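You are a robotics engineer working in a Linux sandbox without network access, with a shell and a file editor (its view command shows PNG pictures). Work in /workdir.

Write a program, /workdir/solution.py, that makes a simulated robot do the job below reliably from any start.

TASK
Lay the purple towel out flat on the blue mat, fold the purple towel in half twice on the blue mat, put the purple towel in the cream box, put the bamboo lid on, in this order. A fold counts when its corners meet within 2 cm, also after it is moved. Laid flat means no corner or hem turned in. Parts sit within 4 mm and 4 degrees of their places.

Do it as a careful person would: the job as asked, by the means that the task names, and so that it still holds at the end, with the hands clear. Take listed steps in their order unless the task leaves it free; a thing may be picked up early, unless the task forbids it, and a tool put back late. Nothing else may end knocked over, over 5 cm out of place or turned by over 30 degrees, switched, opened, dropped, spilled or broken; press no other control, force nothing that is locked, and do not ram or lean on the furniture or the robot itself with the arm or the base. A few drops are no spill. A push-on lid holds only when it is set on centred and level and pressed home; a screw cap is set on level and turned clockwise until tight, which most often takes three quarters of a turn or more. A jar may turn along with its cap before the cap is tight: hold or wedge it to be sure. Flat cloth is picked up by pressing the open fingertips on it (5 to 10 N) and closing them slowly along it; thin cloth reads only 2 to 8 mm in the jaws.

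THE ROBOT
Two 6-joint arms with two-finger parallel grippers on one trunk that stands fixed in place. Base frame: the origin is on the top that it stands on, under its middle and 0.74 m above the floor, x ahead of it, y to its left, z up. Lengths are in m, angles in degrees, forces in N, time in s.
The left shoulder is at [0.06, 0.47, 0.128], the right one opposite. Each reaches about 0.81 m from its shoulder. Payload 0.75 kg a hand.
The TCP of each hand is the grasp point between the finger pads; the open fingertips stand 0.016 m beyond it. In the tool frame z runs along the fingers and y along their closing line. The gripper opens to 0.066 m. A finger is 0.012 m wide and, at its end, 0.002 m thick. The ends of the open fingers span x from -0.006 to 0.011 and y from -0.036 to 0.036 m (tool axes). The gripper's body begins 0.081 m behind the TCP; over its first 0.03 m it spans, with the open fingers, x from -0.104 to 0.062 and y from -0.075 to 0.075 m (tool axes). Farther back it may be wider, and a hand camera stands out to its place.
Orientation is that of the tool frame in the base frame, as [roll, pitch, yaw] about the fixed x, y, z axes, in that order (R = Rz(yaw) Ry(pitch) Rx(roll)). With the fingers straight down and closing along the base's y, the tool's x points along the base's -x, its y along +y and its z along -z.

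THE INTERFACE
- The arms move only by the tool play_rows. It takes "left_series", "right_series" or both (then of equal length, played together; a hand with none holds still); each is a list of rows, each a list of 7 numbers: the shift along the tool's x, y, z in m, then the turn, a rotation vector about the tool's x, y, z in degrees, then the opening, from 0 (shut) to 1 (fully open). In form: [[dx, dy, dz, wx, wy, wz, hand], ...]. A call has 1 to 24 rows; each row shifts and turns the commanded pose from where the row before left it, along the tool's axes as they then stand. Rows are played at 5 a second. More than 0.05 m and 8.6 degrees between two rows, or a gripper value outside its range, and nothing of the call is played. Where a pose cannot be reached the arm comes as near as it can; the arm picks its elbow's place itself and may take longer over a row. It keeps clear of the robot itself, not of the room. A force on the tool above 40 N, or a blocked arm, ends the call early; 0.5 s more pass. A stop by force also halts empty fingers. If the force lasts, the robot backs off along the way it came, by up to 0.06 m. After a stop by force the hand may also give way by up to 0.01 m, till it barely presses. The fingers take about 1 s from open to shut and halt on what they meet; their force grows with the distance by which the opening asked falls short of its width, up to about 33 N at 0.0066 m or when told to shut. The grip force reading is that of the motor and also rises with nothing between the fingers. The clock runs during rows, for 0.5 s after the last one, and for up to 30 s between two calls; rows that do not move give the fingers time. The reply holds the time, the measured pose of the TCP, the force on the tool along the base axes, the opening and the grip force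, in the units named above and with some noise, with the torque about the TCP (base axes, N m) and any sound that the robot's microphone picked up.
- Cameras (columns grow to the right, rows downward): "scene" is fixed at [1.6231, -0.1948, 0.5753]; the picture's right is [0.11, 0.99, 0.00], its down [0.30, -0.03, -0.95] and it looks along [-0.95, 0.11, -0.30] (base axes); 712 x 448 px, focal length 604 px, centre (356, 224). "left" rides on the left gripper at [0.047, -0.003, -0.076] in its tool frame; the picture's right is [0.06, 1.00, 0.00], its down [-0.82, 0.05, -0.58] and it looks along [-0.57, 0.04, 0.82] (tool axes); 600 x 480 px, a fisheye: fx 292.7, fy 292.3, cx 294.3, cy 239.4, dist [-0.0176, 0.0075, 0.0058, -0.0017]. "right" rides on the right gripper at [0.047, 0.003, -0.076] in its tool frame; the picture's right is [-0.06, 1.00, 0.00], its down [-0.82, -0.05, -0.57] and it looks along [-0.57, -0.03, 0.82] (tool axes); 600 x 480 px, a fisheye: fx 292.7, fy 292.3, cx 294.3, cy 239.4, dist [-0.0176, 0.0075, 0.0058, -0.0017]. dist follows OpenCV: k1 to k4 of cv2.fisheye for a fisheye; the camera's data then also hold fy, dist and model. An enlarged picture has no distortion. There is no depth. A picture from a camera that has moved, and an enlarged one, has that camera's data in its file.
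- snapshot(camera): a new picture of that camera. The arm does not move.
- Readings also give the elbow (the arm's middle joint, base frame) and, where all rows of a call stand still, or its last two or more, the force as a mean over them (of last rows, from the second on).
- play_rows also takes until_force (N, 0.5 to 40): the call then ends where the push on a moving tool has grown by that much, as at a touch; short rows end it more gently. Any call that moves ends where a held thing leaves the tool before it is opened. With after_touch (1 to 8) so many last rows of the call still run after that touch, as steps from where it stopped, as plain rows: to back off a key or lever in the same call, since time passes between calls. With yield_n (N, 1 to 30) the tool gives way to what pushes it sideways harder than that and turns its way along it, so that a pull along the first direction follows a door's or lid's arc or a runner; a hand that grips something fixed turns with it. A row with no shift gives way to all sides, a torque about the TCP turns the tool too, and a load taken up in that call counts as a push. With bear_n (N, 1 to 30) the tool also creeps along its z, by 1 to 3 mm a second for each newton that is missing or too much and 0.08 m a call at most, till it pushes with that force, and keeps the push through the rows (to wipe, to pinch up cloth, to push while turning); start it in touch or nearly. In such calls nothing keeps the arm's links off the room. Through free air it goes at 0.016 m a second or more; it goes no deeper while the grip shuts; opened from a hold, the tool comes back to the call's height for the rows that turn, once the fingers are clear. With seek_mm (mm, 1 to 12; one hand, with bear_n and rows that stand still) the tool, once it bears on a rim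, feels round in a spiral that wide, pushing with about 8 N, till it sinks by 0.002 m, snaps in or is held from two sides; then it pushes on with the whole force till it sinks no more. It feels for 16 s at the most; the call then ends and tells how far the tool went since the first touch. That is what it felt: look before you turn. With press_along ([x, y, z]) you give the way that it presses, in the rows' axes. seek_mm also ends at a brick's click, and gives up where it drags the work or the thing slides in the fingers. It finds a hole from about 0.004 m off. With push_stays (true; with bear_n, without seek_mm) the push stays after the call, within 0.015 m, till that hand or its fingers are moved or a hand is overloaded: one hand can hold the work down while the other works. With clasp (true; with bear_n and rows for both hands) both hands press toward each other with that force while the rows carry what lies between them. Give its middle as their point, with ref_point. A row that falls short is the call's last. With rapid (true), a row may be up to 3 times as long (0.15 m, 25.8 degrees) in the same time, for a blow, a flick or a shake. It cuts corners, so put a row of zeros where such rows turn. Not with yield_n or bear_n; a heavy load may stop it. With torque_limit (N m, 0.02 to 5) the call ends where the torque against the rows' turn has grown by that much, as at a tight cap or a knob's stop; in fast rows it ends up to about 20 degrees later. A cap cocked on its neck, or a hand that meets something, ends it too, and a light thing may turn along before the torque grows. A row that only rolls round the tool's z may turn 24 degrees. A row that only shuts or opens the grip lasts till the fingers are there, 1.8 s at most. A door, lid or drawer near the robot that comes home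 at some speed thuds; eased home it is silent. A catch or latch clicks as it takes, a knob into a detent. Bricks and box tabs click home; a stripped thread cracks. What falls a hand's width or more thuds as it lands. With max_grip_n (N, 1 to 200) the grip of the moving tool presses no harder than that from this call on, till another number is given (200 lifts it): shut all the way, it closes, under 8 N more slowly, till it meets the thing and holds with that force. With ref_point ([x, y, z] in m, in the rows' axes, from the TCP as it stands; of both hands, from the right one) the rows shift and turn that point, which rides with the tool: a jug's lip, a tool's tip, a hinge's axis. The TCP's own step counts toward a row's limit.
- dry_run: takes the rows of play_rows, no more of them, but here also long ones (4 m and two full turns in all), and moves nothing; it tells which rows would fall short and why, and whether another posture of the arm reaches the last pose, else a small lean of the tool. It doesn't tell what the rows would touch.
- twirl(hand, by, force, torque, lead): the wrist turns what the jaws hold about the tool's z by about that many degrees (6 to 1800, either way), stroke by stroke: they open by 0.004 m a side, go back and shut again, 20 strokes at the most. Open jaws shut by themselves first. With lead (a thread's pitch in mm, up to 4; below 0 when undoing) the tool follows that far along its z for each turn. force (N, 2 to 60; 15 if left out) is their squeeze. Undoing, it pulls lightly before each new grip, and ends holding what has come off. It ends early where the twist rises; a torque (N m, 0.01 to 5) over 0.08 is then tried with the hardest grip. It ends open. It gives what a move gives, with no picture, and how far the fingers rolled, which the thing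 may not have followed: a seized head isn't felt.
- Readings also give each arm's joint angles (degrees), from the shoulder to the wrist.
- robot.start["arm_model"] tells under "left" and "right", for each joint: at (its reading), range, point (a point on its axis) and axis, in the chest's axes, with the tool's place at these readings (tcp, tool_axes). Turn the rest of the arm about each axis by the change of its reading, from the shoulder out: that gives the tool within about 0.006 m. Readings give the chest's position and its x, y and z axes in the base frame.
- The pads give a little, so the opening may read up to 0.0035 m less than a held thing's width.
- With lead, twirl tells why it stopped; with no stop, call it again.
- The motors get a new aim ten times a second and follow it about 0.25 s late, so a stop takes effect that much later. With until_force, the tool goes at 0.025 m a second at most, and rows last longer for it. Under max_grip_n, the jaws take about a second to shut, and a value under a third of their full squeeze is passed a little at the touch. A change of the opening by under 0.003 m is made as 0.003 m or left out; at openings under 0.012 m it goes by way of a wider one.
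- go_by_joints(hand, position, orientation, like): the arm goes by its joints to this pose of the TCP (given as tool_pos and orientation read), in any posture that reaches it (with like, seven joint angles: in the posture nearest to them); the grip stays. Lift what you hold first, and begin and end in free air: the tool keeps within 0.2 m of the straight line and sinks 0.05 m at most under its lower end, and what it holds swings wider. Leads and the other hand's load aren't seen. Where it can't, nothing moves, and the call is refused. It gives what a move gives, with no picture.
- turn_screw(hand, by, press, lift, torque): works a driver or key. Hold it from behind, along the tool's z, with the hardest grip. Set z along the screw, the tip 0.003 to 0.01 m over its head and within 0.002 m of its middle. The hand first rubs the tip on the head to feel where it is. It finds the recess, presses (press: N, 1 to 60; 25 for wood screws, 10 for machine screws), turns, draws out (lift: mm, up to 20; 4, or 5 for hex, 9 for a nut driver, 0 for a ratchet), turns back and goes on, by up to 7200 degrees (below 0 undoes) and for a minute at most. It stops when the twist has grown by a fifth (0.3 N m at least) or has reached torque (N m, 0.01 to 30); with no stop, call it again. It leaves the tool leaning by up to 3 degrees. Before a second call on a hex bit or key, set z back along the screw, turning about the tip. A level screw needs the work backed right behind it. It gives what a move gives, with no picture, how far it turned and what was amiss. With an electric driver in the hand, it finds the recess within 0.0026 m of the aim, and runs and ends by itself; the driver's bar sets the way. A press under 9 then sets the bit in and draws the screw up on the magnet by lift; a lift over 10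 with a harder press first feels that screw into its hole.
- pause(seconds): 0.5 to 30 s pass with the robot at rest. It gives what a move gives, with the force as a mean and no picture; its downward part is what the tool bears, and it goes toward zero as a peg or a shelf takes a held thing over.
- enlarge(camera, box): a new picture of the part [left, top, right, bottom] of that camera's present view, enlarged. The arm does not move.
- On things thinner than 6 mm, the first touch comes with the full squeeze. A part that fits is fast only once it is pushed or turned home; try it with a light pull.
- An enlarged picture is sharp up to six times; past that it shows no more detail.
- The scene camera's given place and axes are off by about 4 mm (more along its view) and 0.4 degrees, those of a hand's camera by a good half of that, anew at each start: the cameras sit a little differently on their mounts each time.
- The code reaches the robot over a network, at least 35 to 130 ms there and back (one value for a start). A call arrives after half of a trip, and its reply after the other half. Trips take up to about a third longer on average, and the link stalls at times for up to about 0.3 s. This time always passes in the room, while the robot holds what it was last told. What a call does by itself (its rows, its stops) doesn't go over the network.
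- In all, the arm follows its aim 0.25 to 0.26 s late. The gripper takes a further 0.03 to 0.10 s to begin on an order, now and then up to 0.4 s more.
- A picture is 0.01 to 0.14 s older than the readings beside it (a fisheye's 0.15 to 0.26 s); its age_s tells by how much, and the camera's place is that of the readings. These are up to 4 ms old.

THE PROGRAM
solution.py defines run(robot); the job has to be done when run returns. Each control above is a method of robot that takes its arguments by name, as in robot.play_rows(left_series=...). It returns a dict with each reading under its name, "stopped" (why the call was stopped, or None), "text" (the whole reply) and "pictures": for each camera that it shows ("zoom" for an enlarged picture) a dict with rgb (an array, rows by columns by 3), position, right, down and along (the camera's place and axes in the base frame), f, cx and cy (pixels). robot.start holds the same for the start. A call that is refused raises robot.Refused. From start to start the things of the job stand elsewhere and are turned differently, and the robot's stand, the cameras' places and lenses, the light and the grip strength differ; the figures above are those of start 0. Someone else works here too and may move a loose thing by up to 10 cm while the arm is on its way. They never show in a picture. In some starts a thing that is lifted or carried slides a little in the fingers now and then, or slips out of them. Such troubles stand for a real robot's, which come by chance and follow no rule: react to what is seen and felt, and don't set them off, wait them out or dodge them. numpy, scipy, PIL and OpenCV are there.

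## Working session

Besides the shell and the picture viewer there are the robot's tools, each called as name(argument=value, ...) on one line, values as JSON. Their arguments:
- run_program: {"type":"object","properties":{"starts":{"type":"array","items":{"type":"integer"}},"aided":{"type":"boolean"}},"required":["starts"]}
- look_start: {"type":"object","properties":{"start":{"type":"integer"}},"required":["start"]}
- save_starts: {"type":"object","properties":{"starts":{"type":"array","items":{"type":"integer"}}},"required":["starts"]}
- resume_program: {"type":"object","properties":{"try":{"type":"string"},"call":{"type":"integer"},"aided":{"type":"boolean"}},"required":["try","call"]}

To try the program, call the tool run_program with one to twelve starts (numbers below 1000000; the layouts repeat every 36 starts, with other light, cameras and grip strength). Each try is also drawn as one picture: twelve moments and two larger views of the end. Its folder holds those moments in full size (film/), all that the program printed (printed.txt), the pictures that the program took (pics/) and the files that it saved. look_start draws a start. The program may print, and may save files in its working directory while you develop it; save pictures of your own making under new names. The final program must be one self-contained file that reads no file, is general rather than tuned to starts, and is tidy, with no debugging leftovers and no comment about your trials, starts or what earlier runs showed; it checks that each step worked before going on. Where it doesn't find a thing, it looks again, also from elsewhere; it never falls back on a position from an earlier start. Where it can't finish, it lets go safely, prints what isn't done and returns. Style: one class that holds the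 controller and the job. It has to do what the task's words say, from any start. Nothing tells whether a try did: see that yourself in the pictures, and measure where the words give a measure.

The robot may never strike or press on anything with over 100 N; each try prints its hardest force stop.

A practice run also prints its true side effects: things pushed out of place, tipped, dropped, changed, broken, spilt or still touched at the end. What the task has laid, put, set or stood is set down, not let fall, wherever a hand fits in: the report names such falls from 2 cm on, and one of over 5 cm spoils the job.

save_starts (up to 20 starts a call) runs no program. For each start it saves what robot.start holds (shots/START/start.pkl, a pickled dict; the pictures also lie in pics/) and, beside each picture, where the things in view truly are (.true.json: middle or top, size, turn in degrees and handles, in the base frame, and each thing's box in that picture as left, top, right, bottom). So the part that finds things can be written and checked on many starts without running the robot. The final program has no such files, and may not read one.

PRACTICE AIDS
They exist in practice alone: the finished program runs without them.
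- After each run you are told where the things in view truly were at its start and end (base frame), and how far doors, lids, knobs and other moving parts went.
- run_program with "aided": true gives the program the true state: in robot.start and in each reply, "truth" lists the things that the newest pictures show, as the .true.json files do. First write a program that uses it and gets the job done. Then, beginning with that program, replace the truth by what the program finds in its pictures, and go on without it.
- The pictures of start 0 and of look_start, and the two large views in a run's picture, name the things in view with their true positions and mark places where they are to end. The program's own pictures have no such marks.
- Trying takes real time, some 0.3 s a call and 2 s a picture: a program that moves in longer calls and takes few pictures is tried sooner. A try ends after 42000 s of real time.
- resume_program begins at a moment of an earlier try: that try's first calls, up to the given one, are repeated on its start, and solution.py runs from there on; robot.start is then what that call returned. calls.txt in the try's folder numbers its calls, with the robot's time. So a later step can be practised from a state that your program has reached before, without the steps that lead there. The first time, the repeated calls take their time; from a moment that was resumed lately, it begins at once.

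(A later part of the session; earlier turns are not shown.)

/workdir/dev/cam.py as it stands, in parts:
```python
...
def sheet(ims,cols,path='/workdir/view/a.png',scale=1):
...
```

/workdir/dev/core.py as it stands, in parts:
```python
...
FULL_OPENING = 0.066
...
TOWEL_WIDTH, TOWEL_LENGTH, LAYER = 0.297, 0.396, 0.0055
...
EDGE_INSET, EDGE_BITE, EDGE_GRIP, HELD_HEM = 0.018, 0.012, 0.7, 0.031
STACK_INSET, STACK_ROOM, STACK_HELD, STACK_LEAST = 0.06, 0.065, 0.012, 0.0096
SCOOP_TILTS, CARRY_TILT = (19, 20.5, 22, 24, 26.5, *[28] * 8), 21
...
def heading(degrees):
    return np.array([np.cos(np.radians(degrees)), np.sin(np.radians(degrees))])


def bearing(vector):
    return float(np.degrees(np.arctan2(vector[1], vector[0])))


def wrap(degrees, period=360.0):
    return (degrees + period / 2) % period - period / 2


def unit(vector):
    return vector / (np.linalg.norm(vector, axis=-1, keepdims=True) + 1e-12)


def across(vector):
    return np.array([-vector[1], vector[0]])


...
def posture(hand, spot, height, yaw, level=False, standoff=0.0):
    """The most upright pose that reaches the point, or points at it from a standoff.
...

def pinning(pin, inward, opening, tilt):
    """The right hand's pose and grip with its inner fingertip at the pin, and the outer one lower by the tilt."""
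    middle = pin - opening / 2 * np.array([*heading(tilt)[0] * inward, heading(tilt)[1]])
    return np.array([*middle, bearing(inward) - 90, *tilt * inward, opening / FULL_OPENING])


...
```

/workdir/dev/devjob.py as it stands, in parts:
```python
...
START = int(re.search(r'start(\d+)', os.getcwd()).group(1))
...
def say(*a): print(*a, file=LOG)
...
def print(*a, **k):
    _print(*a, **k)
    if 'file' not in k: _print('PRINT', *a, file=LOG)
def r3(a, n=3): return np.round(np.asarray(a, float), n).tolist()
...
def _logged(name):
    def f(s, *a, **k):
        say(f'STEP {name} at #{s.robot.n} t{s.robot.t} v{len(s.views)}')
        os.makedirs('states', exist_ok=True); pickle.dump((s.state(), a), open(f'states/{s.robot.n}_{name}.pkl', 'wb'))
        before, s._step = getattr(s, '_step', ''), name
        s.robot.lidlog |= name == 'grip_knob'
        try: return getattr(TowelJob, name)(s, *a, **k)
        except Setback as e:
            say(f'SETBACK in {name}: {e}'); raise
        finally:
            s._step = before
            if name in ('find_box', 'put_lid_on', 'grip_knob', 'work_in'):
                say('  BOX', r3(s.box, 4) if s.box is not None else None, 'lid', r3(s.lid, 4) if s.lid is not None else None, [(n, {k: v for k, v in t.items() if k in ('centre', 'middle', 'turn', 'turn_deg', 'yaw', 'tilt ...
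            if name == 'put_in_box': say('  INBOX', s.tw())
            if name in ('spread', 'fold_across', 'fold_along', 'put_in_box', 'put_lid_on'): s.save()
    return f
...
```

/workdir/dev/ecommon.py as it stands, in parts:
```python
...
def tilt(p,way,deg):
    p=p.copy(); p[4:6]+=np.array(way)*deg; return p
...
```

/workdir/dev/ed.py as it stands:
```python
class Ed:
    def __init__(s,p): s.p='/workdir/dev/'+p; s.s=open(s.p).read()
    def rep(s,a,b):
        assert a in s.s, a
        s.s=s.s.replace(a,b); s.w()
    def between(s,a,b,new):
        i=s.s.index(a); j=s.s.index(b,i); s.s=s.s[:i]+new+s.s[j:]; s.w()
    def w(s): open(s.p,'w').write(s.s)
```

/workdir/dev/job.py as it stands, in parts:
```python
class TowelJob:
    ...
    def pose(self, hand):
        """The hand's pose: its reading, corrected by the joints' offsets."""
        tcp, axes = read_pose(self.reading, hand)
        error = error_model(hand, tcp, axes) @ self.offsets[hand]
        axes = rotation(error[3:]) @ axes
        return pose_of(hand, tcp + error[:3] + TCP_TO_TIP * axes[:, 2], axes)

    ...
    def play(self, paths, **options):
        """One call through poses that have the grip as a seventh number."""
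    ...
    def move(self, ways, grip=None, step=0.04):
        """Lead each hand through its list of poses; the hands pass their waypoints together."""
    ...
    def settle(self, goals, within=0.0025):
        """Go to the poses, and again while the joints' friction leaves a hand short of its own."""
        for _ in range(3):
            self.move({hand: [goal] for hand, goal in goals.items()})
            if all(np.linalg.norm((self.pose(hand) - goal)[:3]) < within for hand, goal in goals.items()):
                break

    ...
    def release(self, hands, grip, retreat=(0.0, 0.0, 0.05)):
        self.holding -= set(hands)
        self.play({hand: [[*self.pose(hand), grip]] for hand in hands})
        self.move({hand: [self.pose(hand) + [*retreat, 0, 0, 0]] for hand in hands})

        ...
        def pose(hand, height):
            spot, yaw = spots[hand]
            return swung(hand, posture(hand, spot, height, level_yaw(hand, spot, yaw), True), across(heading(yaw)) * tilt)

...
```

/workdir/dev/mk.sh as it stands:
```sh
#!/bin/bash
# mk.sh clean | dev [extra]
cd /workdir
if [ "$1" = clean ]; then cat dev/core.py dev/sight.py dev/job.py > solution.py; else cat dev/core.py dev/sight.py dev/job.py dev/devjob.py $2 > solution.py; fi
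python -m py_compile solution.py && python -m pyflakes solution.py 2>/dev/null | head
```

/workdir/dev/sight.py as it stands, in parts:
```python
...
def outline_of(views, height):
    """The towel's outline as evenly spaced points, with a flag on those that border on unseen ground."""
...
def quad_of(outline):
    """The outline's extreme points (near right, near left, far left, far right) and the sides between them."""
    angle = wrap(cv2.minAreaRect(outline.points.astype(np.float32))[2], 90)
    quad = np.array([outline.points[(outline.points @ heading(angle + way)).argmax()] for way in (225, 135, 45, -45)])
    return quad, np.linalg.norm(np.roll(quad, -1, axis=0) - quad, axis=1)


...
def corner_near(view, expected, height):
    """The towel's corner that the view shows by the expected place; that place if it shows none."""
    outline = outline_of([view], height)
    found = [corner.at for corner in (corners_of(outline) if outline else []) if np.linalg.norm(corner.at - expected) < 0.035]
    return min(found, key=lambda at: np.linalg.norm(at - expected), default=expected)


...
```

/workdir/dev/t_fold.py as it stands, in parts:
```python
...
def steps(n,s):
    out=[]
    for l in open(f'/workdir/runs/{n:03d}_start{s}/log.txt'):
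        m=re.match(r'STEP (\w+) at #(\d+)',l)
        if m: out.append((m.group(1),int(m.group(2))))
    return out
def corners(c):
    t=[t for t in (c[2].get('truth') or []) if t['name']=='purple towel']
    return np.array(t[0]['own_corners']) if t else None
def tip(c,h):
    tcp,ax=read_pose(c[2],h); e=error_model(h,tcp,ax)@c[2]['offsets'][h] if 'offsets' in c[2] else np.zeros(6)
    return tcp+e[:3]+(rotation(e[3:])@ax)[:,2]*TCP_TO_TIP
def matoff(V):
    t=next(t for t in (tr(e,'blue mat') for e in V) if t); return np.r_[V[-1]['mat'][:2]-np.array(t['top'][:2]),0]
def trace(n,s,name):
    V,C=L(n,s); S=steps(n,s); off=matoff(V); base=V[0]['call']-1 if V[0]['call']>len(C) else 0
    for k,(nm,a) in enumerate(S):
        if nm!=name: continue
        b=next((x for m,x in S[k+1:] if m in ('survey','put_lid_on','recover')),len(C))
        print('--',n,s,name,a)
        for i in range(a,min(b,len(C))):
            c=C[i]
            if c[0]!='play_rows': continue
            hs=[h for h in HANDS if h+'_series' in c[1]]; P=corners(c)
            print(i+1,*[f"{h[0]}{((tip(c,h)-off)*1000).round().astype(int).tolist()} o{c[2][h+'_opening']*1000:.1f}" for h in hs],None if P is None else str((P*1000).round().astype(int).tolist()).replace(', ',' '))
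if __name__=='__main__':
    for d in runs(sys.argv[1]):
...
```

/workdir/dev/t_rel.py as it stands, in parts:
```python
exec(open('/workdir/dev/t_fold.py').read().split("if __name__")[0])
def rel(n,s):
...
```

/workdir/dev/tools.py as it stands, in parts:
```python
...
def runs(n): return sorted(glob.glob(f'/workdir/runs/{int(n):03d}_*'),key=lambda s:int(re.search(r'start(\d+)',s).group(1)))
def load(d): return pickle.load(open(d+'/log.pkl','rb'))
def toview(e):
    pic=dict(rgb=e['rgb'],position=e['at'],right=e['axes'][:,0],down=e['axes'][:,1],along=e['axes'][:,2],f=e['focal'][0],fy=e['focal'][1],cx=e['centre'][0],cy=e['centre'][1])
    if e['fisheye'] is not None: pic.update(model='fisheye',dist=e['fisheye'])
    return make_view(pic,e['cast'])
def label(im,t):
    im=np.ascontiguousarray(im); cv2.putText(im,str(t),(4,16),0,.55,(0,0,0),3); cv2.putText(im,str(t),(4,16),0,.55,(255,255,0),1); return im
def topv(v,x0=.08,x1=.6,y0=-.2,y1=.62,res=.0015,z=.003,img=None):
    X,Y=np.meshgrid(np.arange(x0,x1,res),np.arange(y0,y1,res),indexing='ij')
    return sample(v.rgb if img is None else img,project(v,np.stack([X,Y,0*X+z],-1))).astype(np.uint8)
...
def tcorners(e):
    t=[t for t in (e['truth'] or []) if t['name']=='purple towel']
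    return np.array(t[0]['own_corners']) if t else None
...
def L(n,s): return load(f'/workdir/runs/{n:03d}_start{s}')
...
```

View /workdir/view/a.png

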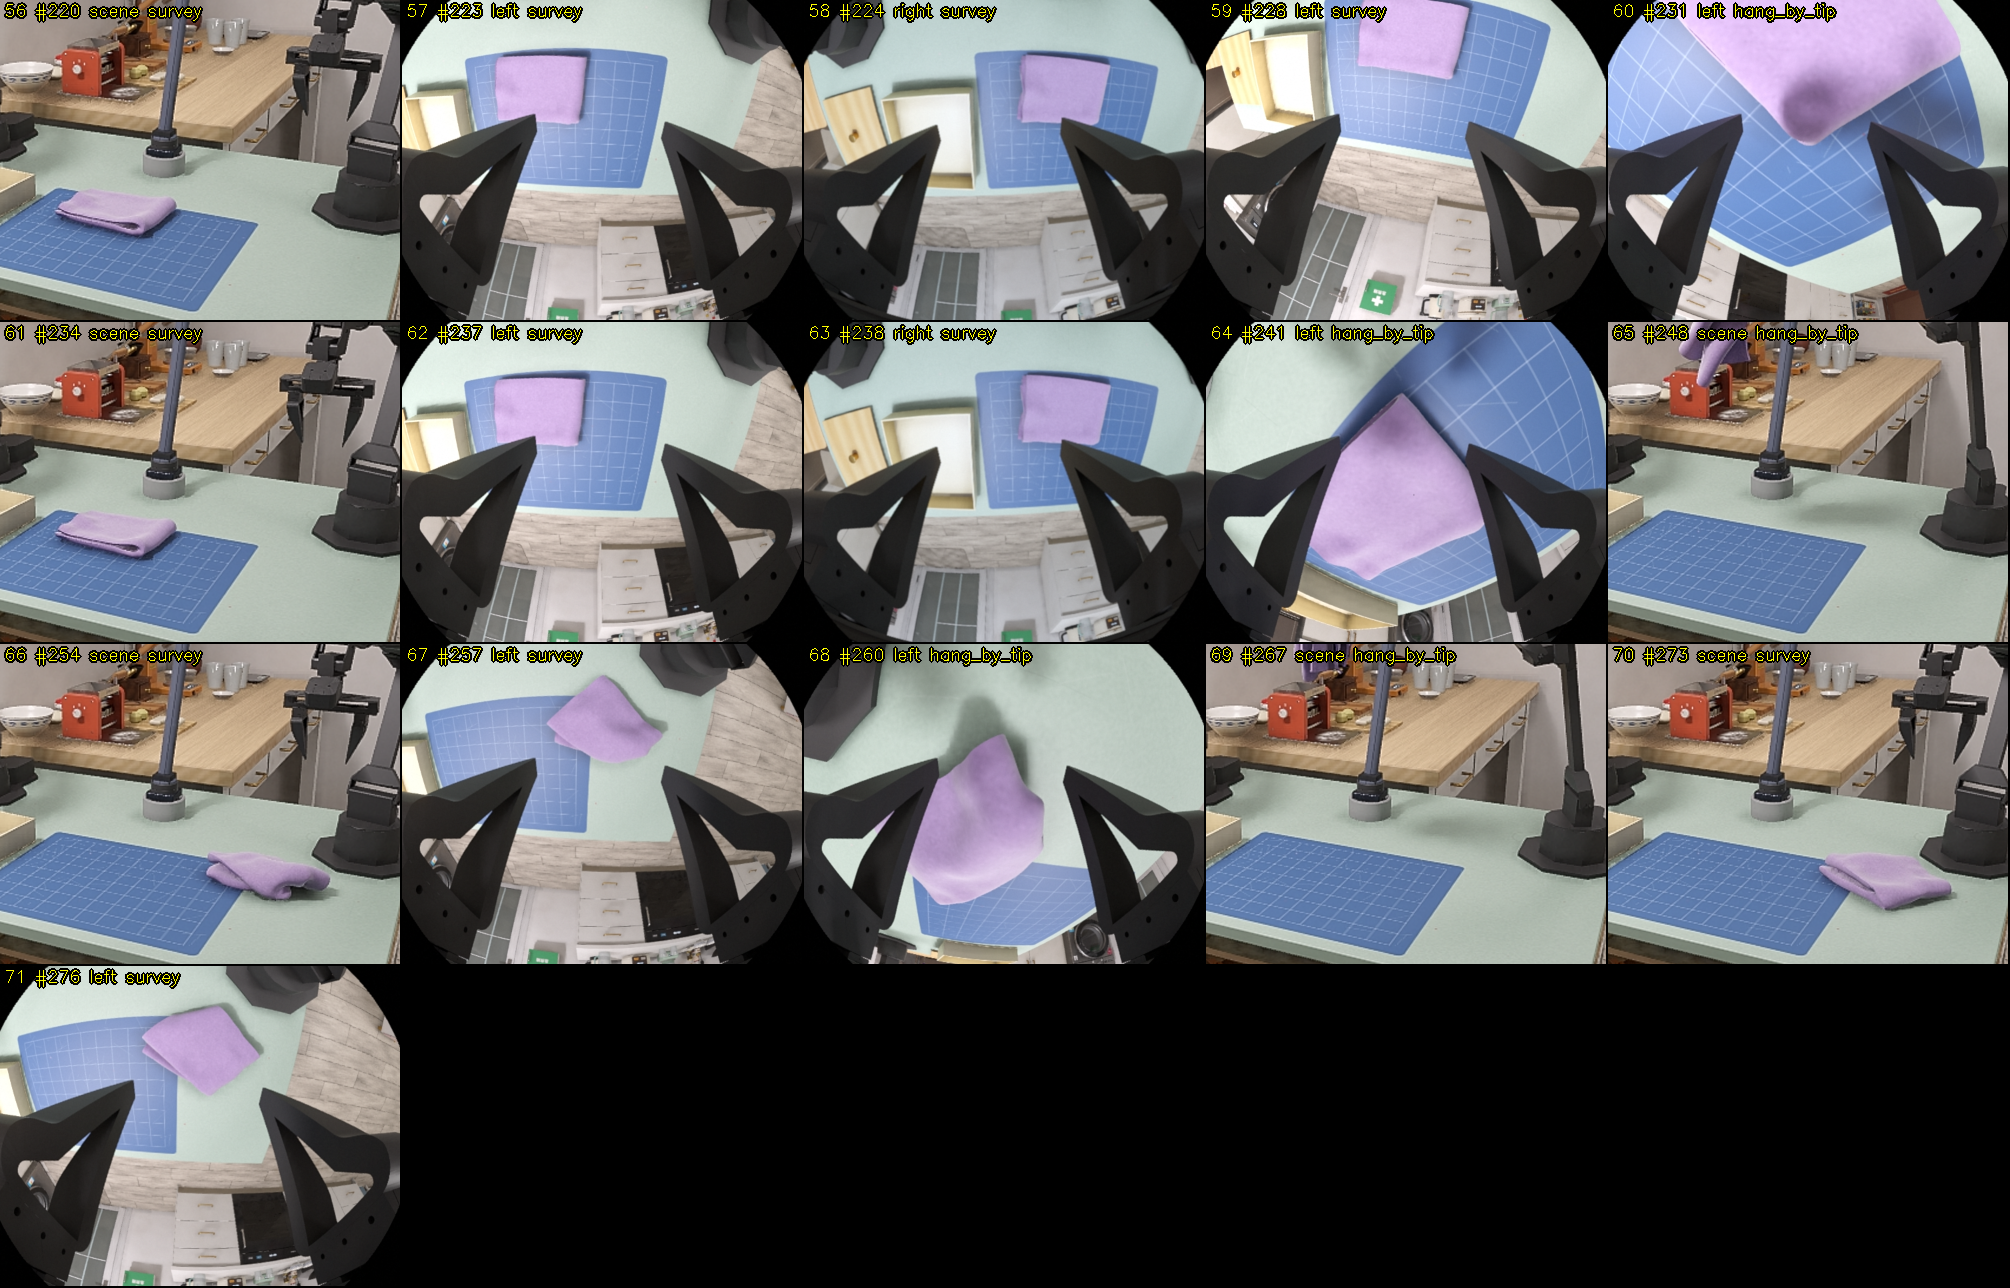

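```bash
cd /workdir && cat > dev/t_f2.py <<'E'
exec(open('/workdir/dev/t_fold.py').read().split("if __name__")[0])
f=lambda a: str((np.asarray(a)*1000).round().astype(int).tolist()).replace(', ',' ')
def f2(n,s):
    V,C=L(n,s); S=steps(n,s)
    for k,(nm,a) in enumerate(S):
        if nm!='fold_along': continue
        b=next((x for m,x in S[k+1:] if m in ('survey','recover')),len(C))
        W=[e for e in V if a<e['call']<=b and e['name']=='left']
        if len(W)<2: print(n,s,'views',len(W)); continue
        P0=corners(C[a]) if corners(C[a]) is not None else tcorners(W[0]); left=np.argsort(-P0[:,1])[:2]; right=np.argsort(P0[:,1])[:2]
        Bl,Al=left[np.argsort(-P0[left,2])]; Br,Ar=right[np.argsort(-P0[right,2])]
        # local calibration errors
        o=outline_of([toview(W[0])],2*LAYER); T=tcorners(W[0]); near=o.points[(np.abs(o.points[:,0]-T[Al,0]-0.03)<0.015)&~o.unseen]
        e1=near[:,1].max()-T[[Al,Bl],1].max()
        T=tcorners(W[1]); c=corner_near(toview(W[1]),T[Ar,:2]+matoff(V)[:2],2*LAYER); e2=c[1]-T[[Ar,Br],1].min()
        rows=[c_ for c_ in C[a:b] if c_[0]=='play_rows']
        ip=next(i for i,c_ in enumerate(rows) if c_[2]['left_opening']<0.02); ir=max(i for i,c_ in enumerate(rows) if c_[2]['left_opening']<0.02)
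        t0=tip(rows[ip-1],'left')[1]-e1; t1=tip(rows[ip],'left')[1]-e1; t2=tip(rows[ir],'left')[1]-e2
        Pa,Pb,Pf=corners(rows[ip-1]),corners(rows[ip]),corners(rows[-1])
        ins=Pa[[Bl,Al],1]-(t0-rows[ip-1][2]['left_opening']/2); drag=Pb[[Br,Ar],1]-Pa[[Br,Ar],1]; fm=t1-(t0-rows[ip-1][2]['left_opening']/2)
        print(n,s,'e',f([e1,e2,matoff(V)[1]]),'inside BA',f(ins),'finger moved',f(fm),'dragged',f(drag),'open',f([rows[ip][2]['left_opening'],rows[ir][2]['left_opening']]),'held BA',f(t2-Pf[[Bl,Al],1]),'diff',f(t2-Pf[[Bl,Al],1]-ins),'tip-corner',f(t2-T[[Ar,Br],1].min()),'z',f(tip(rows[ir],'left')[2]),
          'final y(Br,Bl,Al)',f(Pf[[Br,Bl,Al],1]-Pf[Ar,1]),'x',f(Pf[[Br,Bl,Al],0]-Pf[Ar,0]))
for n in sys.argv[1:]:
    for d in runs(n):
        try: f2(int(n),int(d.split('start')[1]))
        except Exception as e: print(d,repr(e))
E
python dev/t_f2.py 12 14 15 46
```

```text
12 18 e [0 1 -1] inside BA [33 35] finger moved 18 dragged [15 15] open [9 8] held BA [39 28] diff [6 -7] tip-corner 36 z 29 final y(Br,Bl,Al) [-3 -5 6] x [11 3 4]
12 20 e [6 13 4] inside BA [36 37] finger moved 18 dragged [16 16] open [8 6] held BA [37 24] diff [1 -13] tip-corner 35 z 32 final y(Br,Bl,Al) [9 -2 11] x [-3 1 0]
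12 20 e [6 13 4] inside BA [40 39] finger moved 19 dragged [13 14] open [10 9] held BA [27 6] diff [-13 -33] tip-corner 33 z 23 final y(Br,Bl,Al) [8 6 27] x [-7 -9 0]
12 21 e [5 5 1] inside BA [38 39] finger moved 20 dragged [16 15] open [6 4] held BA [41 14] diff [3 -25] tip-corner 33 z 28 final y(Br,Bl,Al) [4 -8 19] x [4 3 -3]
14 27 e [0 0 -2] inside BA [19 31] finger moved 19 dragged [15 15] open [7 5] held BA [35 29] diff [16 -2] tip-corner 40 z 31 final y(Br,Bl,Al) [6 7 13] x [12 2 0]
14 28 e [6 5 3] inside BA [23 36] finger moved 20 dragged [19 17] open [6 5] held BA [47 39] diff [24 3] tip-corner 40 z 30 final y(Br,Bl,Al) [-8 -10 -2] x [7 11 14]
15 33 e [3 5 3] inside BA [29 38] finger moved 20 dragged [16 16] open [6 6] held BA [40 33] diff [12 -4] tip-corner 35 z 29 final y(Br,Bl,Al) [-8 -9 -2] x [4 6 4]
46 7 e [-8 -8 -10] inside BA [27 36] finger moved 18 dragged [15 16] open [7 6] held BA [42 32] diff [15 -4] tip-corner 41 z 28 final y(Br,Bl,Al) [-3 -4 6] x [7 1 2]
46 8 e [6 6 5] inside BA [23 36] finger moved 20 dragged [18 15] open [6 5] held BA [25 16] diff [2 -20] tip-corner 38 z 28 final y(Br,Bl,Al) [-4 13 22] x [3 1 4]
46 34 e [13 16 11] inside BA [37 39] finger moved 16 dragged [14 14] open [7 6] held BA [34 24] diff [-2 -14] tip-corner 37 z 29 final y(Br,Bl,Al) [-2 1 11] x [13 -1 0]
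46 35 e [4 7 3] inside BA [23 34] finger moved 18 dragged [15 15] open [7 5] held BA [28 14] diff [5 -20] tip-corner 36 z 27 final y(Br,Bl,Al) [-5 4 18] x [6 3 6]
```

```bash
cd /workdir && cat > dev/t_a.py <<'E'
exec(open('/workdir/dev/tools.py').read())
ims=[]
for n,s,h in ((12,18,'39 28'),(12,21,'41 14'),(14,27,'35 29'),(14,28,'47 39'),(15,33,'40 33'),(46,7,'42 32'),(46,8,'25 16'),(46,34,'34 24'),(46,35,'28 14')):
    V,C=L(n,s); W=[e for e in V if e['step']=='fold_along' and e['name']=='left']
    ims.append(label(W[1]['rgb'].copy(),f'{n} {s} held {h}'))
sheet(ims,3)
E
python dev/t_a.py
```

```text
(no output)
```

View /workdir/view/a.png

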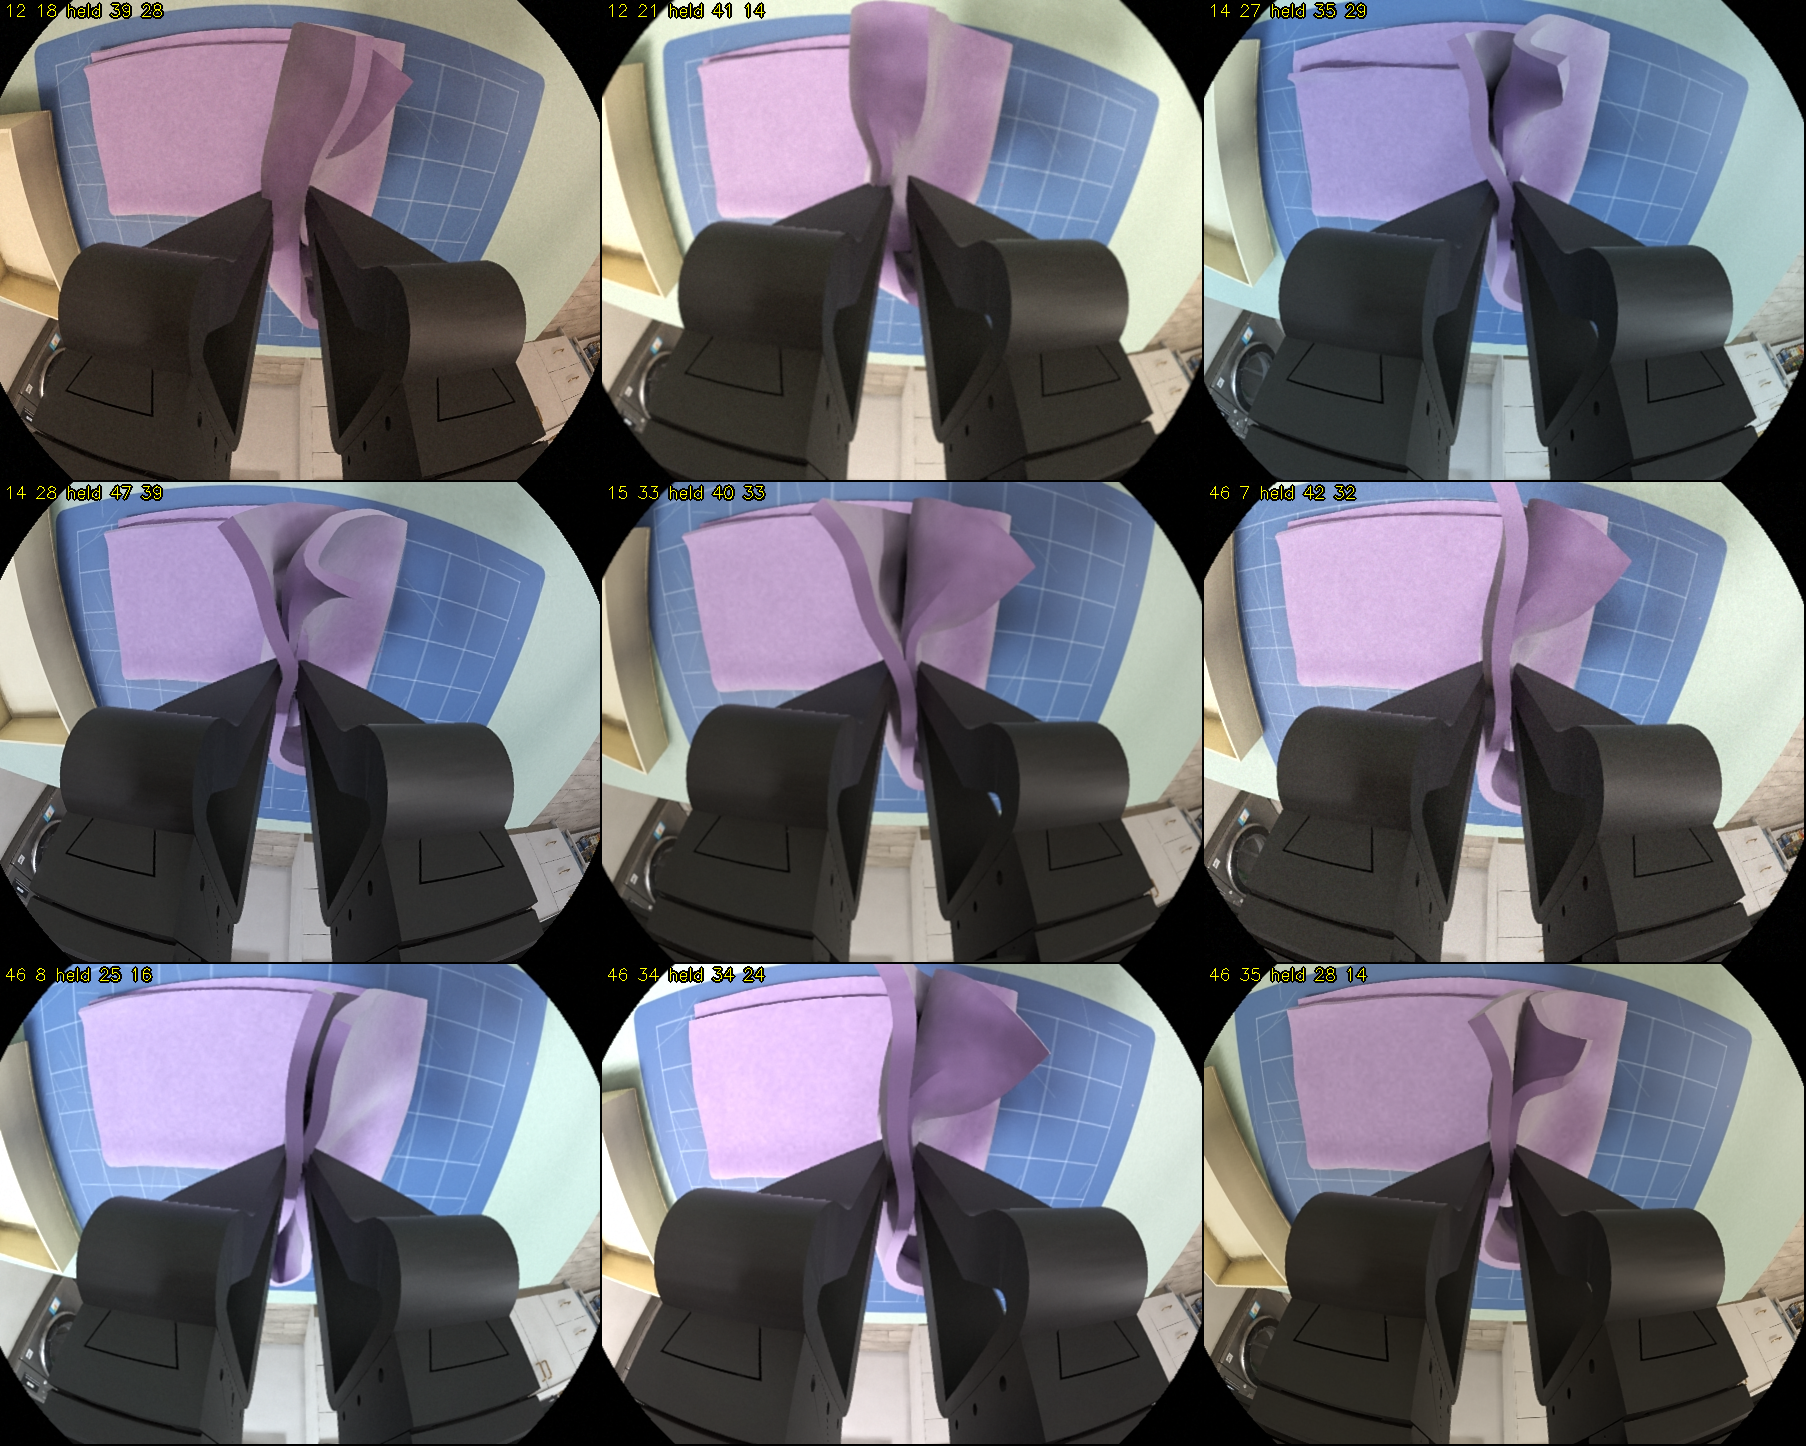

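```bash
cd /workdir && cat >> dev/t_f2.py <<'E'
E
python - <<'E'
s=open('/workdir/dev/t_f2.py').read()
s=s.replace("for n in sys.argv[1:]:","""        for c_ in rows[ip:]:
            P=corners(c_); t=tip(c_,'left')-[matoff(V)[0],(e1+e2)/2,0]
            print('      tip',f(t),'o',f(c_[2]['left_opening']),'B',f(P[Bl]-t),f(np.linalg.norm((P[Bl]-t)[1:])),'A',f(P[Al]-t),'right end',f(P[[Br,Ar],1]))
for n in sys.argv[1:]:""")
open('/workdir/dev/t_f2b.py','w').write(s)
E
python dev/t_f2b.py 14 15 46 | cut -c1-190
```

```text
14 27 e [0 0 -2] inside BA [19 31] finger moved 19 dragged [15 15] open [7 5] held BA [35 29] diff [16 -2] tip-corner 40 z 31 final y(Br,Bl,Al) [6 7 13] x [12 2 0]
      tip [296 355 6] o 7 B [-44 5 34] 35 A [-45 15 27] right end [-11 -16]
      tip [286 361 47] o 5 B [-48 -1 31] 31 A [-49 10 26] right end [2 -4]
      tip [286 363 48] o 5 B [-48 -2 29] 29 A [-49 9 24] right end [4 -1]
      tip [291 168 127] o 5 B [-49 -16 22] 27 A [-46 8 24] right end [4 -1]
      tip [298 64 48] o 5 B [-49 -20 20] 28 A [-44 8 27] right end [4 -1]
      tip [297 38 31] o 5 B [-50 -18 22] 29 A [-43 6 28] right end [4 -3]
      tip [298 37 30] o 26 B [-56 -22 14] 26 A [-54 -15 20] right end [4 -3]
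      tip [299 20 77] o 26 B [-62 -16 -64] 66 A [-64 -10 -59] right end [3 -3]
14 28 e [6 5 3] inside BA [23 36] finger moved 20 dragged [19 17] open [6 5] held BA [47 39] diff [24 3] tip-corner 40 z 30 final y(Br,Bl,Al) [-8 -10 -2] x [7 11 14]
      tip [284 251 7] o 6 B [-47 10 34] 36 A [-40 21 13] right end [-123 -113]
      tip [281 254 50] o 5 B [-42 -5 37] 37 A [-40 16 19] right end [-112 -103]
      tip [281 265 51] o 5 B [-42 -8 36] 37 A [-40 13 19] right end [-101 -93]
      tip [289 58 139] o 5 B [-49 -18 24] 30 A [-36 14 19] right end [-101 -92]
      tip [294 -36 50] o 5 B [-50 -21 23] 32 A [-40 10 21] right end [-101 -92]
      tip [292 -62 30] o 5 B [-50 -24 23] 34 A [-41 7 22] right end [-105 -96]
      tip [293 -63 30] o 26 B [-55 -32 15] 36 A [-54 -20 19] right end [-106 -97]
      tip [294 -71 61] o 26 B [-62 -37 -47] 60 A [-59 -29 -39] right end [-106 -98]
15 33 e [3 5 3] inside BA [29 38] finger moved 20 dragged [16 16] open [6 6] held BA [40 33] diff [12 -4] tip-corner 35 z 29 final y(Br,Bl,Al) [-8 -9 -2] x [4 6 4]
      tip [280 308 4] o 6 B [-54 11 31] 33 A [-51 32 -1] right end [-64 -56]
      tip [272 316 39] o 6 B [-58 -1 31] 31 A [-54 28 1] right end [-53 -45]
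      tip [281 314 45] o 6 B [-58 -1 29] 29 A [-52 31 1] right end [-50 -42]
      tip [280 114 122] o 6 B [-56 -21 25] 33 A [-47 35 7] right end [-50 -41]
      tip [269 10 46] o 6 B [-58 -18 25] 31 A [-53 28 10] right end [-50 -41]
      tip [271 -13 29] o 6 B [-57 -22 23] 32 A [-55 24 12] right end [-53 -45]
      tip [272 -14 29] o 26 B [-59 -25 20] 32 A [-61 -13 27] right end [-54 -46]
      tip [273 -33 79] o 26 B [-63 -22 -64] 68 A [-65 -15 -55] right end [-54 -46]
46 7 e [-8 -8 -10] inside BA [27 36] finger moved 18 dragged [15 16] open [7 6] held BA [42 32] diff [15 -4] tip-corner 41 z 28 final y(Br,Bl,Al) [-3 -4 6] x [7 1 2]
      tip [296 238 3] o 7 B [-57 20 29] 35 A [-51 32 16] right end [-129 -125]
      tip [287 249 37] o 6 B [-62 8 33] 34 A [-56 26 11] right end [-112 -110]
      tip [294 282 46] o 6 B [-61 8 31] 32 A [-54 27 11] right end [-75 -73]
      tip [302 102 120] o 6 B [-61 -8 34] 35 A [-48 33 17] right end [-75 -72]
      tip [296 -15 51] o 6 B [-61 -8 35] 36 A [-51 29 17] right end [-75 -72]
      tip [295 -34 28] o 6 B [-60 -14 33] 36 A [-53 26 19] right end [-75 -72]
      tip [295 -35 28] o 27 B [-59 -27 20] 34 A [-60 -18 20] right end [-74 -72]
      tip [295 -54 77] o 27 B [-63 -22 -63] 67 A [-62 -12 -56] right end [-75 -72]
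46 8 e [6 6 5] inside BA [23 36] finger moved 20 dragged [18 15] open [6 5] held BA [25 16] diff [2 -20] tip-corner 38 z 28 final y(Br,Bl,Al) [-4 13 22] x [3 1 4]
      tip [287 310 5] o 6 B [-56 12 28] 30 A [-50 17 28] right end [-62 -56]
      tip [277 315 41] o 5 B [-55 0 31] 31 A [-49 6 29] right end [-49 -45]
      tip [281 327 41] o 5 B [-56 0 29] 29 A [-50 6 28] right end [-36 -32]
      tip [284 125 122] o 5 B [-58 3 26] 26 A [-51 8 25] right end [-36 -32]
      tip [267 24 51] o 5 B [-56 0 26] 26 A [-50 5 26] right end [-36 -32]
      tip [269 2 28] o 5 B [-56 -7 25] 26 A [-49 -1 27] right end [-39 -35]
      tip [269 -1 28] o 27 B [-60 -20 4] 21 A [-58 -11 6] right end [-40 -36]
      tip [270 -17 75] o 27 B [-66 -6 -56] 56 A [-63 3 -52] right end [-40 -36]
46 34 e [13 16 11] inside BA [37 39] finger moved 16 dragged [14 14] open [7 6] held BA [34 24] diff [-2 -14] tip-corner 37 z 29 final y(Br,Bl,Al) [-2 1 11] x [13 -1 0]
      tip [296 245 3] o 7 B [-58 27 31] 41 A [-52 34 15] right end [-116 -114]
      tip [290 258 39] o 6 B [-62 18 31] 35 A [-55 32 9] right end [-101 -99]
      tip [296 253 46] o 6 B [-62 18 30] 35 A [-53 34 10] right end [-99 -97]
      tip [293 55 121] o 6 B [-62 -6 32] 32 A [-43 40 18] right end [-99 -97]
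      tip [282 -41 45] o 6 B [-63 -3 32] 32 A [-45 38 20] right end [-99 -97]
      tip [283 -60 29] o 6 B [-63 -8 32] 32 A [-45 35 23] right end [-99 -97]
      tip [283 -61 30] o 26 B [-64 -21 18] 27 A [-62 -11 20] right end [-99 -97]
      tip [283 -76 70] o 26 B [-67 -20 -61] 64 A [-66 -10 -54] right end [-99 -97]
46 35 e [4 7 3] inside BA [23 34] finger moved 18 dragged [15 15] open [7 5] held BA [28 14] diff [5 -20] tip-corner 36 z 27 final y(Br,Bl,Al) [-5 4 18] x [6 3 6]
      tip [295 346 4] o 7 B [-48 13 30] 33 A [-47 26 3] right end [-27 -19]
      tip [283 356 41] o 5 B [-47 -7 34] 35 A [-51 20 5] right end [-13 -8]
      tip [294 369 45] o 5 B [-49 -7 31] 32 A [-51 22 5] right end [3 8]
      tip [299 162 120] o 5 B [-49 -7 28] 29 A [-47 22 12] right end [3 8]
      tip [285 70 45] o 5 B [-49 -8 29] 30 A [-44 21 18] right end [3 8]
      tip [282 43 31] o 5 B [-49 -8 28] 29 A [-44 22 19] right end [2 7]
      tip [284 40 27] o 5 B [-48 -9 29] 30 A [-44 21 20] right end [2 7]
      tip [283 40 27] o 26 B [-52 -19 18] 26 A [-50 1 20] right end [2 7]
      tip [286 27 70] o 26 B [-63 -16 -55] 57 A [-60 -2 -42] right end [2 7]
```

```bash
cd /workdir/dev && cp job.py job_v5.py && cp core.py core_v5.py && cp sight.py sight_v5.py && python - <<'E'
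from ed import Ed
c=Ed('core.py')
c.rep('''def pinning(pin, inward, opening, tilt):
    """The right hand's pose and grip with its inner fingertip at the pin, and the outer one lower by the tilt."""
    middle = pin - opening / 2 * np.array([*heading(tilt)[0] * inward, heading(tilt)[1]])
    return np.array([*middle, bearing(inward) - 90, *tilt * inward, opening / FULL_OPENING])''',
'''def pinning(pin, inward, opening, tilt):
    """A hand's pose and grip with its inner fingertip at the pin, and the outer one lower by the tilt."""
    middle = pin - opening / 2 * np.array([*heading(tilt)[0] * inward, heading(tilt)[1]])
    return np.array([*middle, wrap(bearing(inward) - 90), *tilt * inward, opening / FULL_OPENING])''')
c.rep('0.06, 0.065, 0.012, 0.0096','0.06, 0.065, 0.012, 0.008')
E
cat > x_fold.py <<'E'

import json
def experiment(j):
    k = int(open('/workdir/dev/k.txt').read()); open('/workdir/dev/k.txt', 'w').write(str(k + 1))
    P = json.load(open('/workdir/dev/variants.json')); say('VARIANT', P['list'][k]); P = P['base'] | P['list'][k]
    f = sorted(__import__('glob').glob(f'/workdir/runs/046_start{START}/states/*_fold_along.pkl'))[0]
    st, a = pickle.load(open(f, 'rb')); vars(j).update(st); j.mat_doubt = np.zeros((6, 6))
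    n = {7: 119, 8: 131, 34: 190, 35: 238}[START]
    C = pickle.load(open(f'/workdir/runs/046_start{START}/log.pkl', 'rb'))[1]
    j.offsets = dict(C[n][2]['offsets']); j.holding = {'left'}; j.grip['left'] = 0.0
    near_right, near_left, far_left, far_right = quad_of(a[0])[0]
    along = unit(near_right + far_right - near_left - far_left); yaw = bearing(across(along))
    now = j.reading; j.reading = C[n + (START == 35)][2]; goal = j.pose('left')[:2]; j.reading = now
    def show(tag):
        T = np.array(j.robot.known['purple towel']['own_corners']); O = np.argsort(np.array([t for t in C[n - 1][2]['truth'] if t['name'] == 'purple towel'][0]['own_corners'])[:, 2])
        T = T[O]; line = f"{tag} tip {r3(j.pose('left')[:3] * 1000, 0)} o{j.reading['left_opening']} F{j.reading['left_contact_force']} bottom {r3(T[0] * 1000, 0)} rel {((T[1:] - T[0]) * 1000).round().astype(int).tolist()}"
        print(line)
    goal = goal + P['shift'] * along
    if P['back']:
        j.move({'left': [posture('left', goal + P['back'] * along, P['z'] + 0.008, yaw)]}); show('over')
    j.settle({'left': posture('left', goal, P['z'], yaw)}); show('down')
    if P['kind'] == 'plain':
        j.release(['left'], P['open'], (*P['right'] * along, 0.047)); show('end')
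        return
    bear = {'bear_n': P['f']} if P['f'] else {}
    if P['f']:
        j.play({'left': [[*j.pose('left'), 0]] * 3}, **bear); show('pressed')
    here = j.pose('left'); pin = here[:3] - [*0.003 * along, 0]; tilt = -here[4:] @ along
    j.holding.clear()
    stages = np.linspace((0.006, tilt), (P['open'] * FULL_OPENING, P['tilt']), 8)[1:]
    j.play({'left': [pinning(pin, -along, *s) for s in stages]}, **bear); show('open')
    here = j.pose('left')
    j.move({'left': [here + [0, 0, 0.012, 0, 0, 0], here + [*P['right'] * along, 0.05, 0, 0, 0]]}); show('end')
E
cat > variants.json <<'E'
{"base": {"kind": "pin", "shift": 0, "back": 0, "z": 0.026, "open": 0.6, "right": 0.015, "f": 2, "tilt": -10},
 "list": [{}, {"f": 0}, {"kind": "plain", "z": 0.028, "open": 0.4, "back": 0.008}, {"kind": "plain", "z": 0.02, "open": 0.4}, {"kind": "plain", "z": 0.028, "open": 0.4}]}
E
echo 0 > k.txt; ./mk.sh dev dev/x_fold.py
```

```text
(no output)
```

resume_program(try="046_start8", call=131, aided=true)

```text
start 8: the program ran to its end; ended at 188 s after 6 calls; force stops 0; side effects: none; picture: runs/047_start8/film.png
truly, at the start (base frame, m): purple towel middle [0.376, 0.457, 0.026], its own corners [[0.361, 0.377, 0.003], [0.481, 0.461, 0.009], [0.275, 0.528, 0.003], [0.383, 0.355, 0.04]], 23% lying open; blue mat top [0.335, 0.105, 0.0], turned 90.0 degrees; cream box top [0.334, -0.226, 0.005], turned 86.0 degrees; cream box middle [0.334, -0.226, 0.028], turned 86.0 degrees; bamboo lid middle [0.292, -0.47, 0.017], turned 94.0 degrees
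truly, at the end (base frame, m): purple towel middle [0.273, 0.058, 0.012], its own corners [[0.205, -0.048, 0.015], [0.204, -0.029, 0.019], [0.208, -0.019, 0.022], [0.203, -0.045, 0.01]], 28% lying open; blue mat top [0.335, 0.105, 0.0], turned 90.0 degrees; cream box top [0.334, -0.226, 0.005], turned 86.0 degrees; cream box middle [0.334, -0.226, 0.028], turned 86.0 degrees; bamboo lid middle [0.292, -0.47, 0.017], turned 94.0 degrees; tube lamp body middle [0.195, -0.005, -0.144], turned 90.0 degrees; plug-in lamp tube middle [0.242, -0.25, -0.177], turned 90.0 degrees; plug-in lamp tube middle [0.242, -0.305, -0.177], turned 90.0 degrees; lamp tube board middle [0.195, -0.31, -0.183], turned 90.0 degrees; dust extractor housing middle [0.192, -0.005, -0.318], turned 90.0 degrees; mirror pan middle [0.269, 0.3, -0.172], turned 90.0 degrees; plug-in lamp tube middle [0.242, -0.36, -0.177], turned 90.0 degrees; lamp cover board middle [0.195, 0.3, -0.187], turned 90.0 degrees; plug-in lamp tube middle [0.242, -0.415, -0.177], turned 90.0 degrees
down tip [275.0, 6.0, 26.0] o0.0047 F[1.0, -1.3, 1.9] bottom [206.0, -42.0, 10.0] rel [[5, -4, 8], [8, 34, 41], [15, 40, 44]]
pressed tip [276.0, 4.0, 24.0] o0.0047 F[1.6, -2.6, 2.3] bottom [206.0, -43.0, 10.0] rel [[5, -4, 8], [9, 33, 40], [16, 40, 43]]
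open tip [272.0, -13.0, 16.0] o0.0398 F[2.8, -6.9, 5.3] bottom [203.0, -45.0, 10.0] rel [[3, -3, 6], [3, 16, 10], [8, 26, 13]]
end tip [271.0, -26.0, 60.0] o0.0395 F[-1.4, 5.0, -1.2] bottom [203.0, -45.0, 10.0] rel [[2, -3, 5], [1, 16, 9], [5, 26, 12]]
```

```bash
cd /workdir && cat dev/k.txt && echo && ls runs | tail -3 && tail -5 runs/047_start8/log.txt | cut -c1-220
```

```text
1
046_start7
046_start8
047_start8
    #5 t186.4 w22 n7 |l [0.2667, -0.0138, 0.0333] [-169.9, -2.1, -178.8] F[2.8, -6.9, 5.3] o0.0398 g0.5 
PRINT open tip [272.0, -13.0, 16.0] o0.0398 F[2.8, -6.9, 5.3] bottom [203.0, -45.0, 10.0] rel [[3, -3, 6], [3, 16, 10], [8, 26, 13]]
    #6 t187.6 w9 n3 |l [0.2654, -0.027, 0.0769] [-170.2, -2.6, -179.2] F[-1.4, 5.0, -1.2] o0.0395 g0.0 
PRINT end tip [271.0, -26.0, 60.0] o0.0395 F[-1.4, 5.0, -1.2] bottom [203.0, -45.0, 10.0] rel [[2, -3, 5], [1, 16, 9], [5, 26, 12]]
END 187.6
```

resume_program(try="046_start8", call=131, aided=true)

```text
start 8: the program ran to its end; ended at 186 s after 3 calls; force stops 0; side effects: none; picture: runs/048_start8/film.png
truly, at the start (base frame, m): purple towel middle [0.376, 0.457, 0.026], its own corners [[0.361, 0.377, 0.003], [0.481, 0.461, 0.009], [0.275, 0.528, 0.003], [0.383, 0.355, 0.04]], 23% lying open; blue mat top [0.335, 0.105, 0.0], turned 90.0 degrees; cream box top [0.334, -0.226, 0.005], turned 86.0 degrees; cream box middle [0.334, -0.226, 0.028], turned 86.0 degrees; bamboo lid middle [0.292, -0.47, 0.017], turned 94.0 degrees
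truly, at the end (base frame, m): purple towel middle [0.274, 0.063, 0.012], its own corners [[0.203, -0.041, 0.015], [0.203, -0.022, 0.019], [0.206, -0.013, 0.023], [0.201, -0.038, 0.01]], 27% lying open; blue mat top [0.335, 0.105, 0.0], turned 90.0 degrees; cream box top [0.334, -0.226, 0.005], turned 86.0 degrees; cream box middle [0.334, -0.226, 0.028], turned 86.0 degrees; bamboo lid middle [0.292, -0.47, 0.017], turned 94.0 degrees; tube lamp body middle [0.195, -0.005, -0.144], turned 90.0 degrees; plug-in lamp tube middle [0.242, -0.25, -0.177], turned 90.0 degrees; plug-in lamp tube middle [0.242, -0.305, -0.177], turned 90.0 degrees; lamp tube board middle [0.195, -0.31, -0.183], turned 90.0 degrees; dust extractor housing middle [0.192, -0.005, -0.318], turned 90.0 degrees; mirror pan middle [0.269, 0.3, -0.172], turned 90.0 degrees; plug-in lamp tube middle [0.242, -0.36, -0.177], turned 90.0 degrees; lamp cover board middle [0.195, 0.3, -0.187], turned 90.0 degrees; plug-in lamp tube middle [0.242, -0.415, -0.177], turned 90.0 degrees
down tip [275.0, 10.0, 26.0] o0.0047 F[-2.9, 10.7, 0.3] bottom [204.0, -35.0, 10.0] rel [[5, -4, 9], [10, 32, 42], [17, 38, 44]]
open tip [273.0, -13.0, 20.0] o0.0395 F[4.4, -9.8, -1.0] bottom [201.0, -39.0, 10.0] rel [[3, -3, 5], [3, 16, 9], [7, 25, 13]]
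end tip [276.0, -24.0, 69.0] o0.0395 F[-0.2, 1.4, -4.7] bottom [201.0, -38.0, 10.0] rel [[2, -3, 5], [2, 16, 9], [5, 25, 13]]
```

```bash
cd /workdir && ls -ld --time-style=full-iso runs/047_start8/* runs/048_start8/* | cut -c30-
```

```text
695 1970-01-01 00:00:00.000000000 +0000 runs/047_start8/calls.txt
096 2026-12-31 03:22:34.963688245 +0000 runs/047_start8/film
185 1970-01-01 00:00:00.000000000 +0000 runs/047_start8/film.png
245 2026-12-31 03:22:09.708955863 +0000 runs/047_start8/log.pkl
185 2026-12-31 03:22:09.703688245 +0000 runs/047_start8/log.txt
  5 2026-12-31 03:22:09.709101958 +0000 runs/047_start8/notes.pkl
508 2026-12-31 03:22:09.699915585 +0000 runs/047_start8/printed.txt
470 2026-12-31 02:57:38.047688245 +0000 runs/047_start8/solution.py
629 1970-01-01 00:00:00.000000000 +0000 runs/048_start8/calls.txt
096 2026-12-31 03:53:59.697101695 +0000 runs/048_start8/film
342 1970-01-01 00:00:00.000000000 +0000 runs/048_start8/film.png
091 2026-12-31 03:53:35.166490652 +0000 runs/048_start8/log.pkl
745 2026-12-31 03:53:35.161101695 +0000 runs/048_start8/log.txt
  5 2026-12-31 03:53:35.166957638 +0000 runs/048_start8/notes.pkl
382 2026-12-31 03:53:35.161101695 +0000 runs/048_start8/printed.txt
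470 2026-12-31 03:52:26.305101695 +0000 runs/048_start8/solution.py
```

```bash
cd /workdir && cat > dev/t_f3.py <<'E'
exec(open('/workdir/dev/t_fold.py').read().split("if __name__")[0])
f=lambda a: str((np.asarray(a)*1000).round().astype(int).tolist()).replace(', ',' ')
ims=[]
for n,s in ((12,18),(12,20),(12,21),(14,27),(14,28),(15,33),(46,7),(46,8),(46,34),(46,35)):
    V,C=L(n,s); S=steps(n,s); a=next(x for m,x in S if m=='fold_along')
    P0=corners(C[a]) if corners(C[a]) is not None else corners(C[a+3]); left=np.argsort(-P0[:,1])[:2]; right=np.argsort(P0[:,1])[:2]
    Bl,Al=left[np.argsort(-P0[left,2])]; Br,Ar=right[np.argsort(-P0[right,2])]
    W=[e for e in V if e['call']>a and e['step']=='survey' and e['name']!='scene'][:2]
    o=outline_of([toview(e) for e in W],0.014); T=tcorners(W[0]); off=matoff(V)[:2]
    quad,sides=quad_of(o)
    band=o.points[np.abs(o.points[:,0]-off[0]-T[Ar,0]-0.025)<0.008]; yl=band[:,1].max()-off[1]
    LA=np.linalg.norm(P0[Al]-P0[Ar]); LB=np.linalg.norm(P0[Bl]-P0[Br])
    print(n,s,'L',f([LA,LB]),'sides',f(sides),'loop-Ar',f(yl-T[Ar,1]),'right seen',f(band[:,1].min()-off[1]-T[Ar,1]),'rel y',f(T[[Br,Bl,Al],1]-T[Ar,1]),'A sum',f(2*yl-T[Ar,1]-T[Al,1]),'B sum',f(2*yl-T[Br,1]-T[Bl,1]))
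    ims.append(label(topv(toview(W[-1]),T[Ar,0]-.04,T[Ar,0]+.2,T[Ar,1]-.04,T[Ar,1]+.24,.0007,0.014),f"{s} {f(T[[Br,Bl,Al],1]-T[Ar,1])} x{f(T[[Br,Bl,Al],0]-T[Ar,0])}"))
sheet(ims,5)
E
python dev/t_f3.py
```

```text
12 18 L [397 398] sides [199 147 185 150] loop-Ar 199 right seen -3 rel y [-3 -5 6] A sum 392 B sum 406
12 20 L [399 389] sides [198 144 184 143] loop-Ar 202 right seen 0 rel y [9 -2 11] A sum 393 B sum 397
12 21 L [398 394] sides [207 143 188 139] loop-Ar 203 right seen -7 rel y [4 -8 19] A sum 388 B sum 411
14 27 L [397 381] sides [191 155 188 143] loop-Ar 203 right seen 9 rel y [6 7 13] A sum 393 B sum 393Traceback (most recent call last):
  File "/workdir/dev/t_f3.py", line 9, in <module>
    o=outline_of([toview(e) for e in W],0.014); T=tcorners(W[0]); off=matoff(V)[:2]
                                                           ~^^^
IndexError: list index out of range
```

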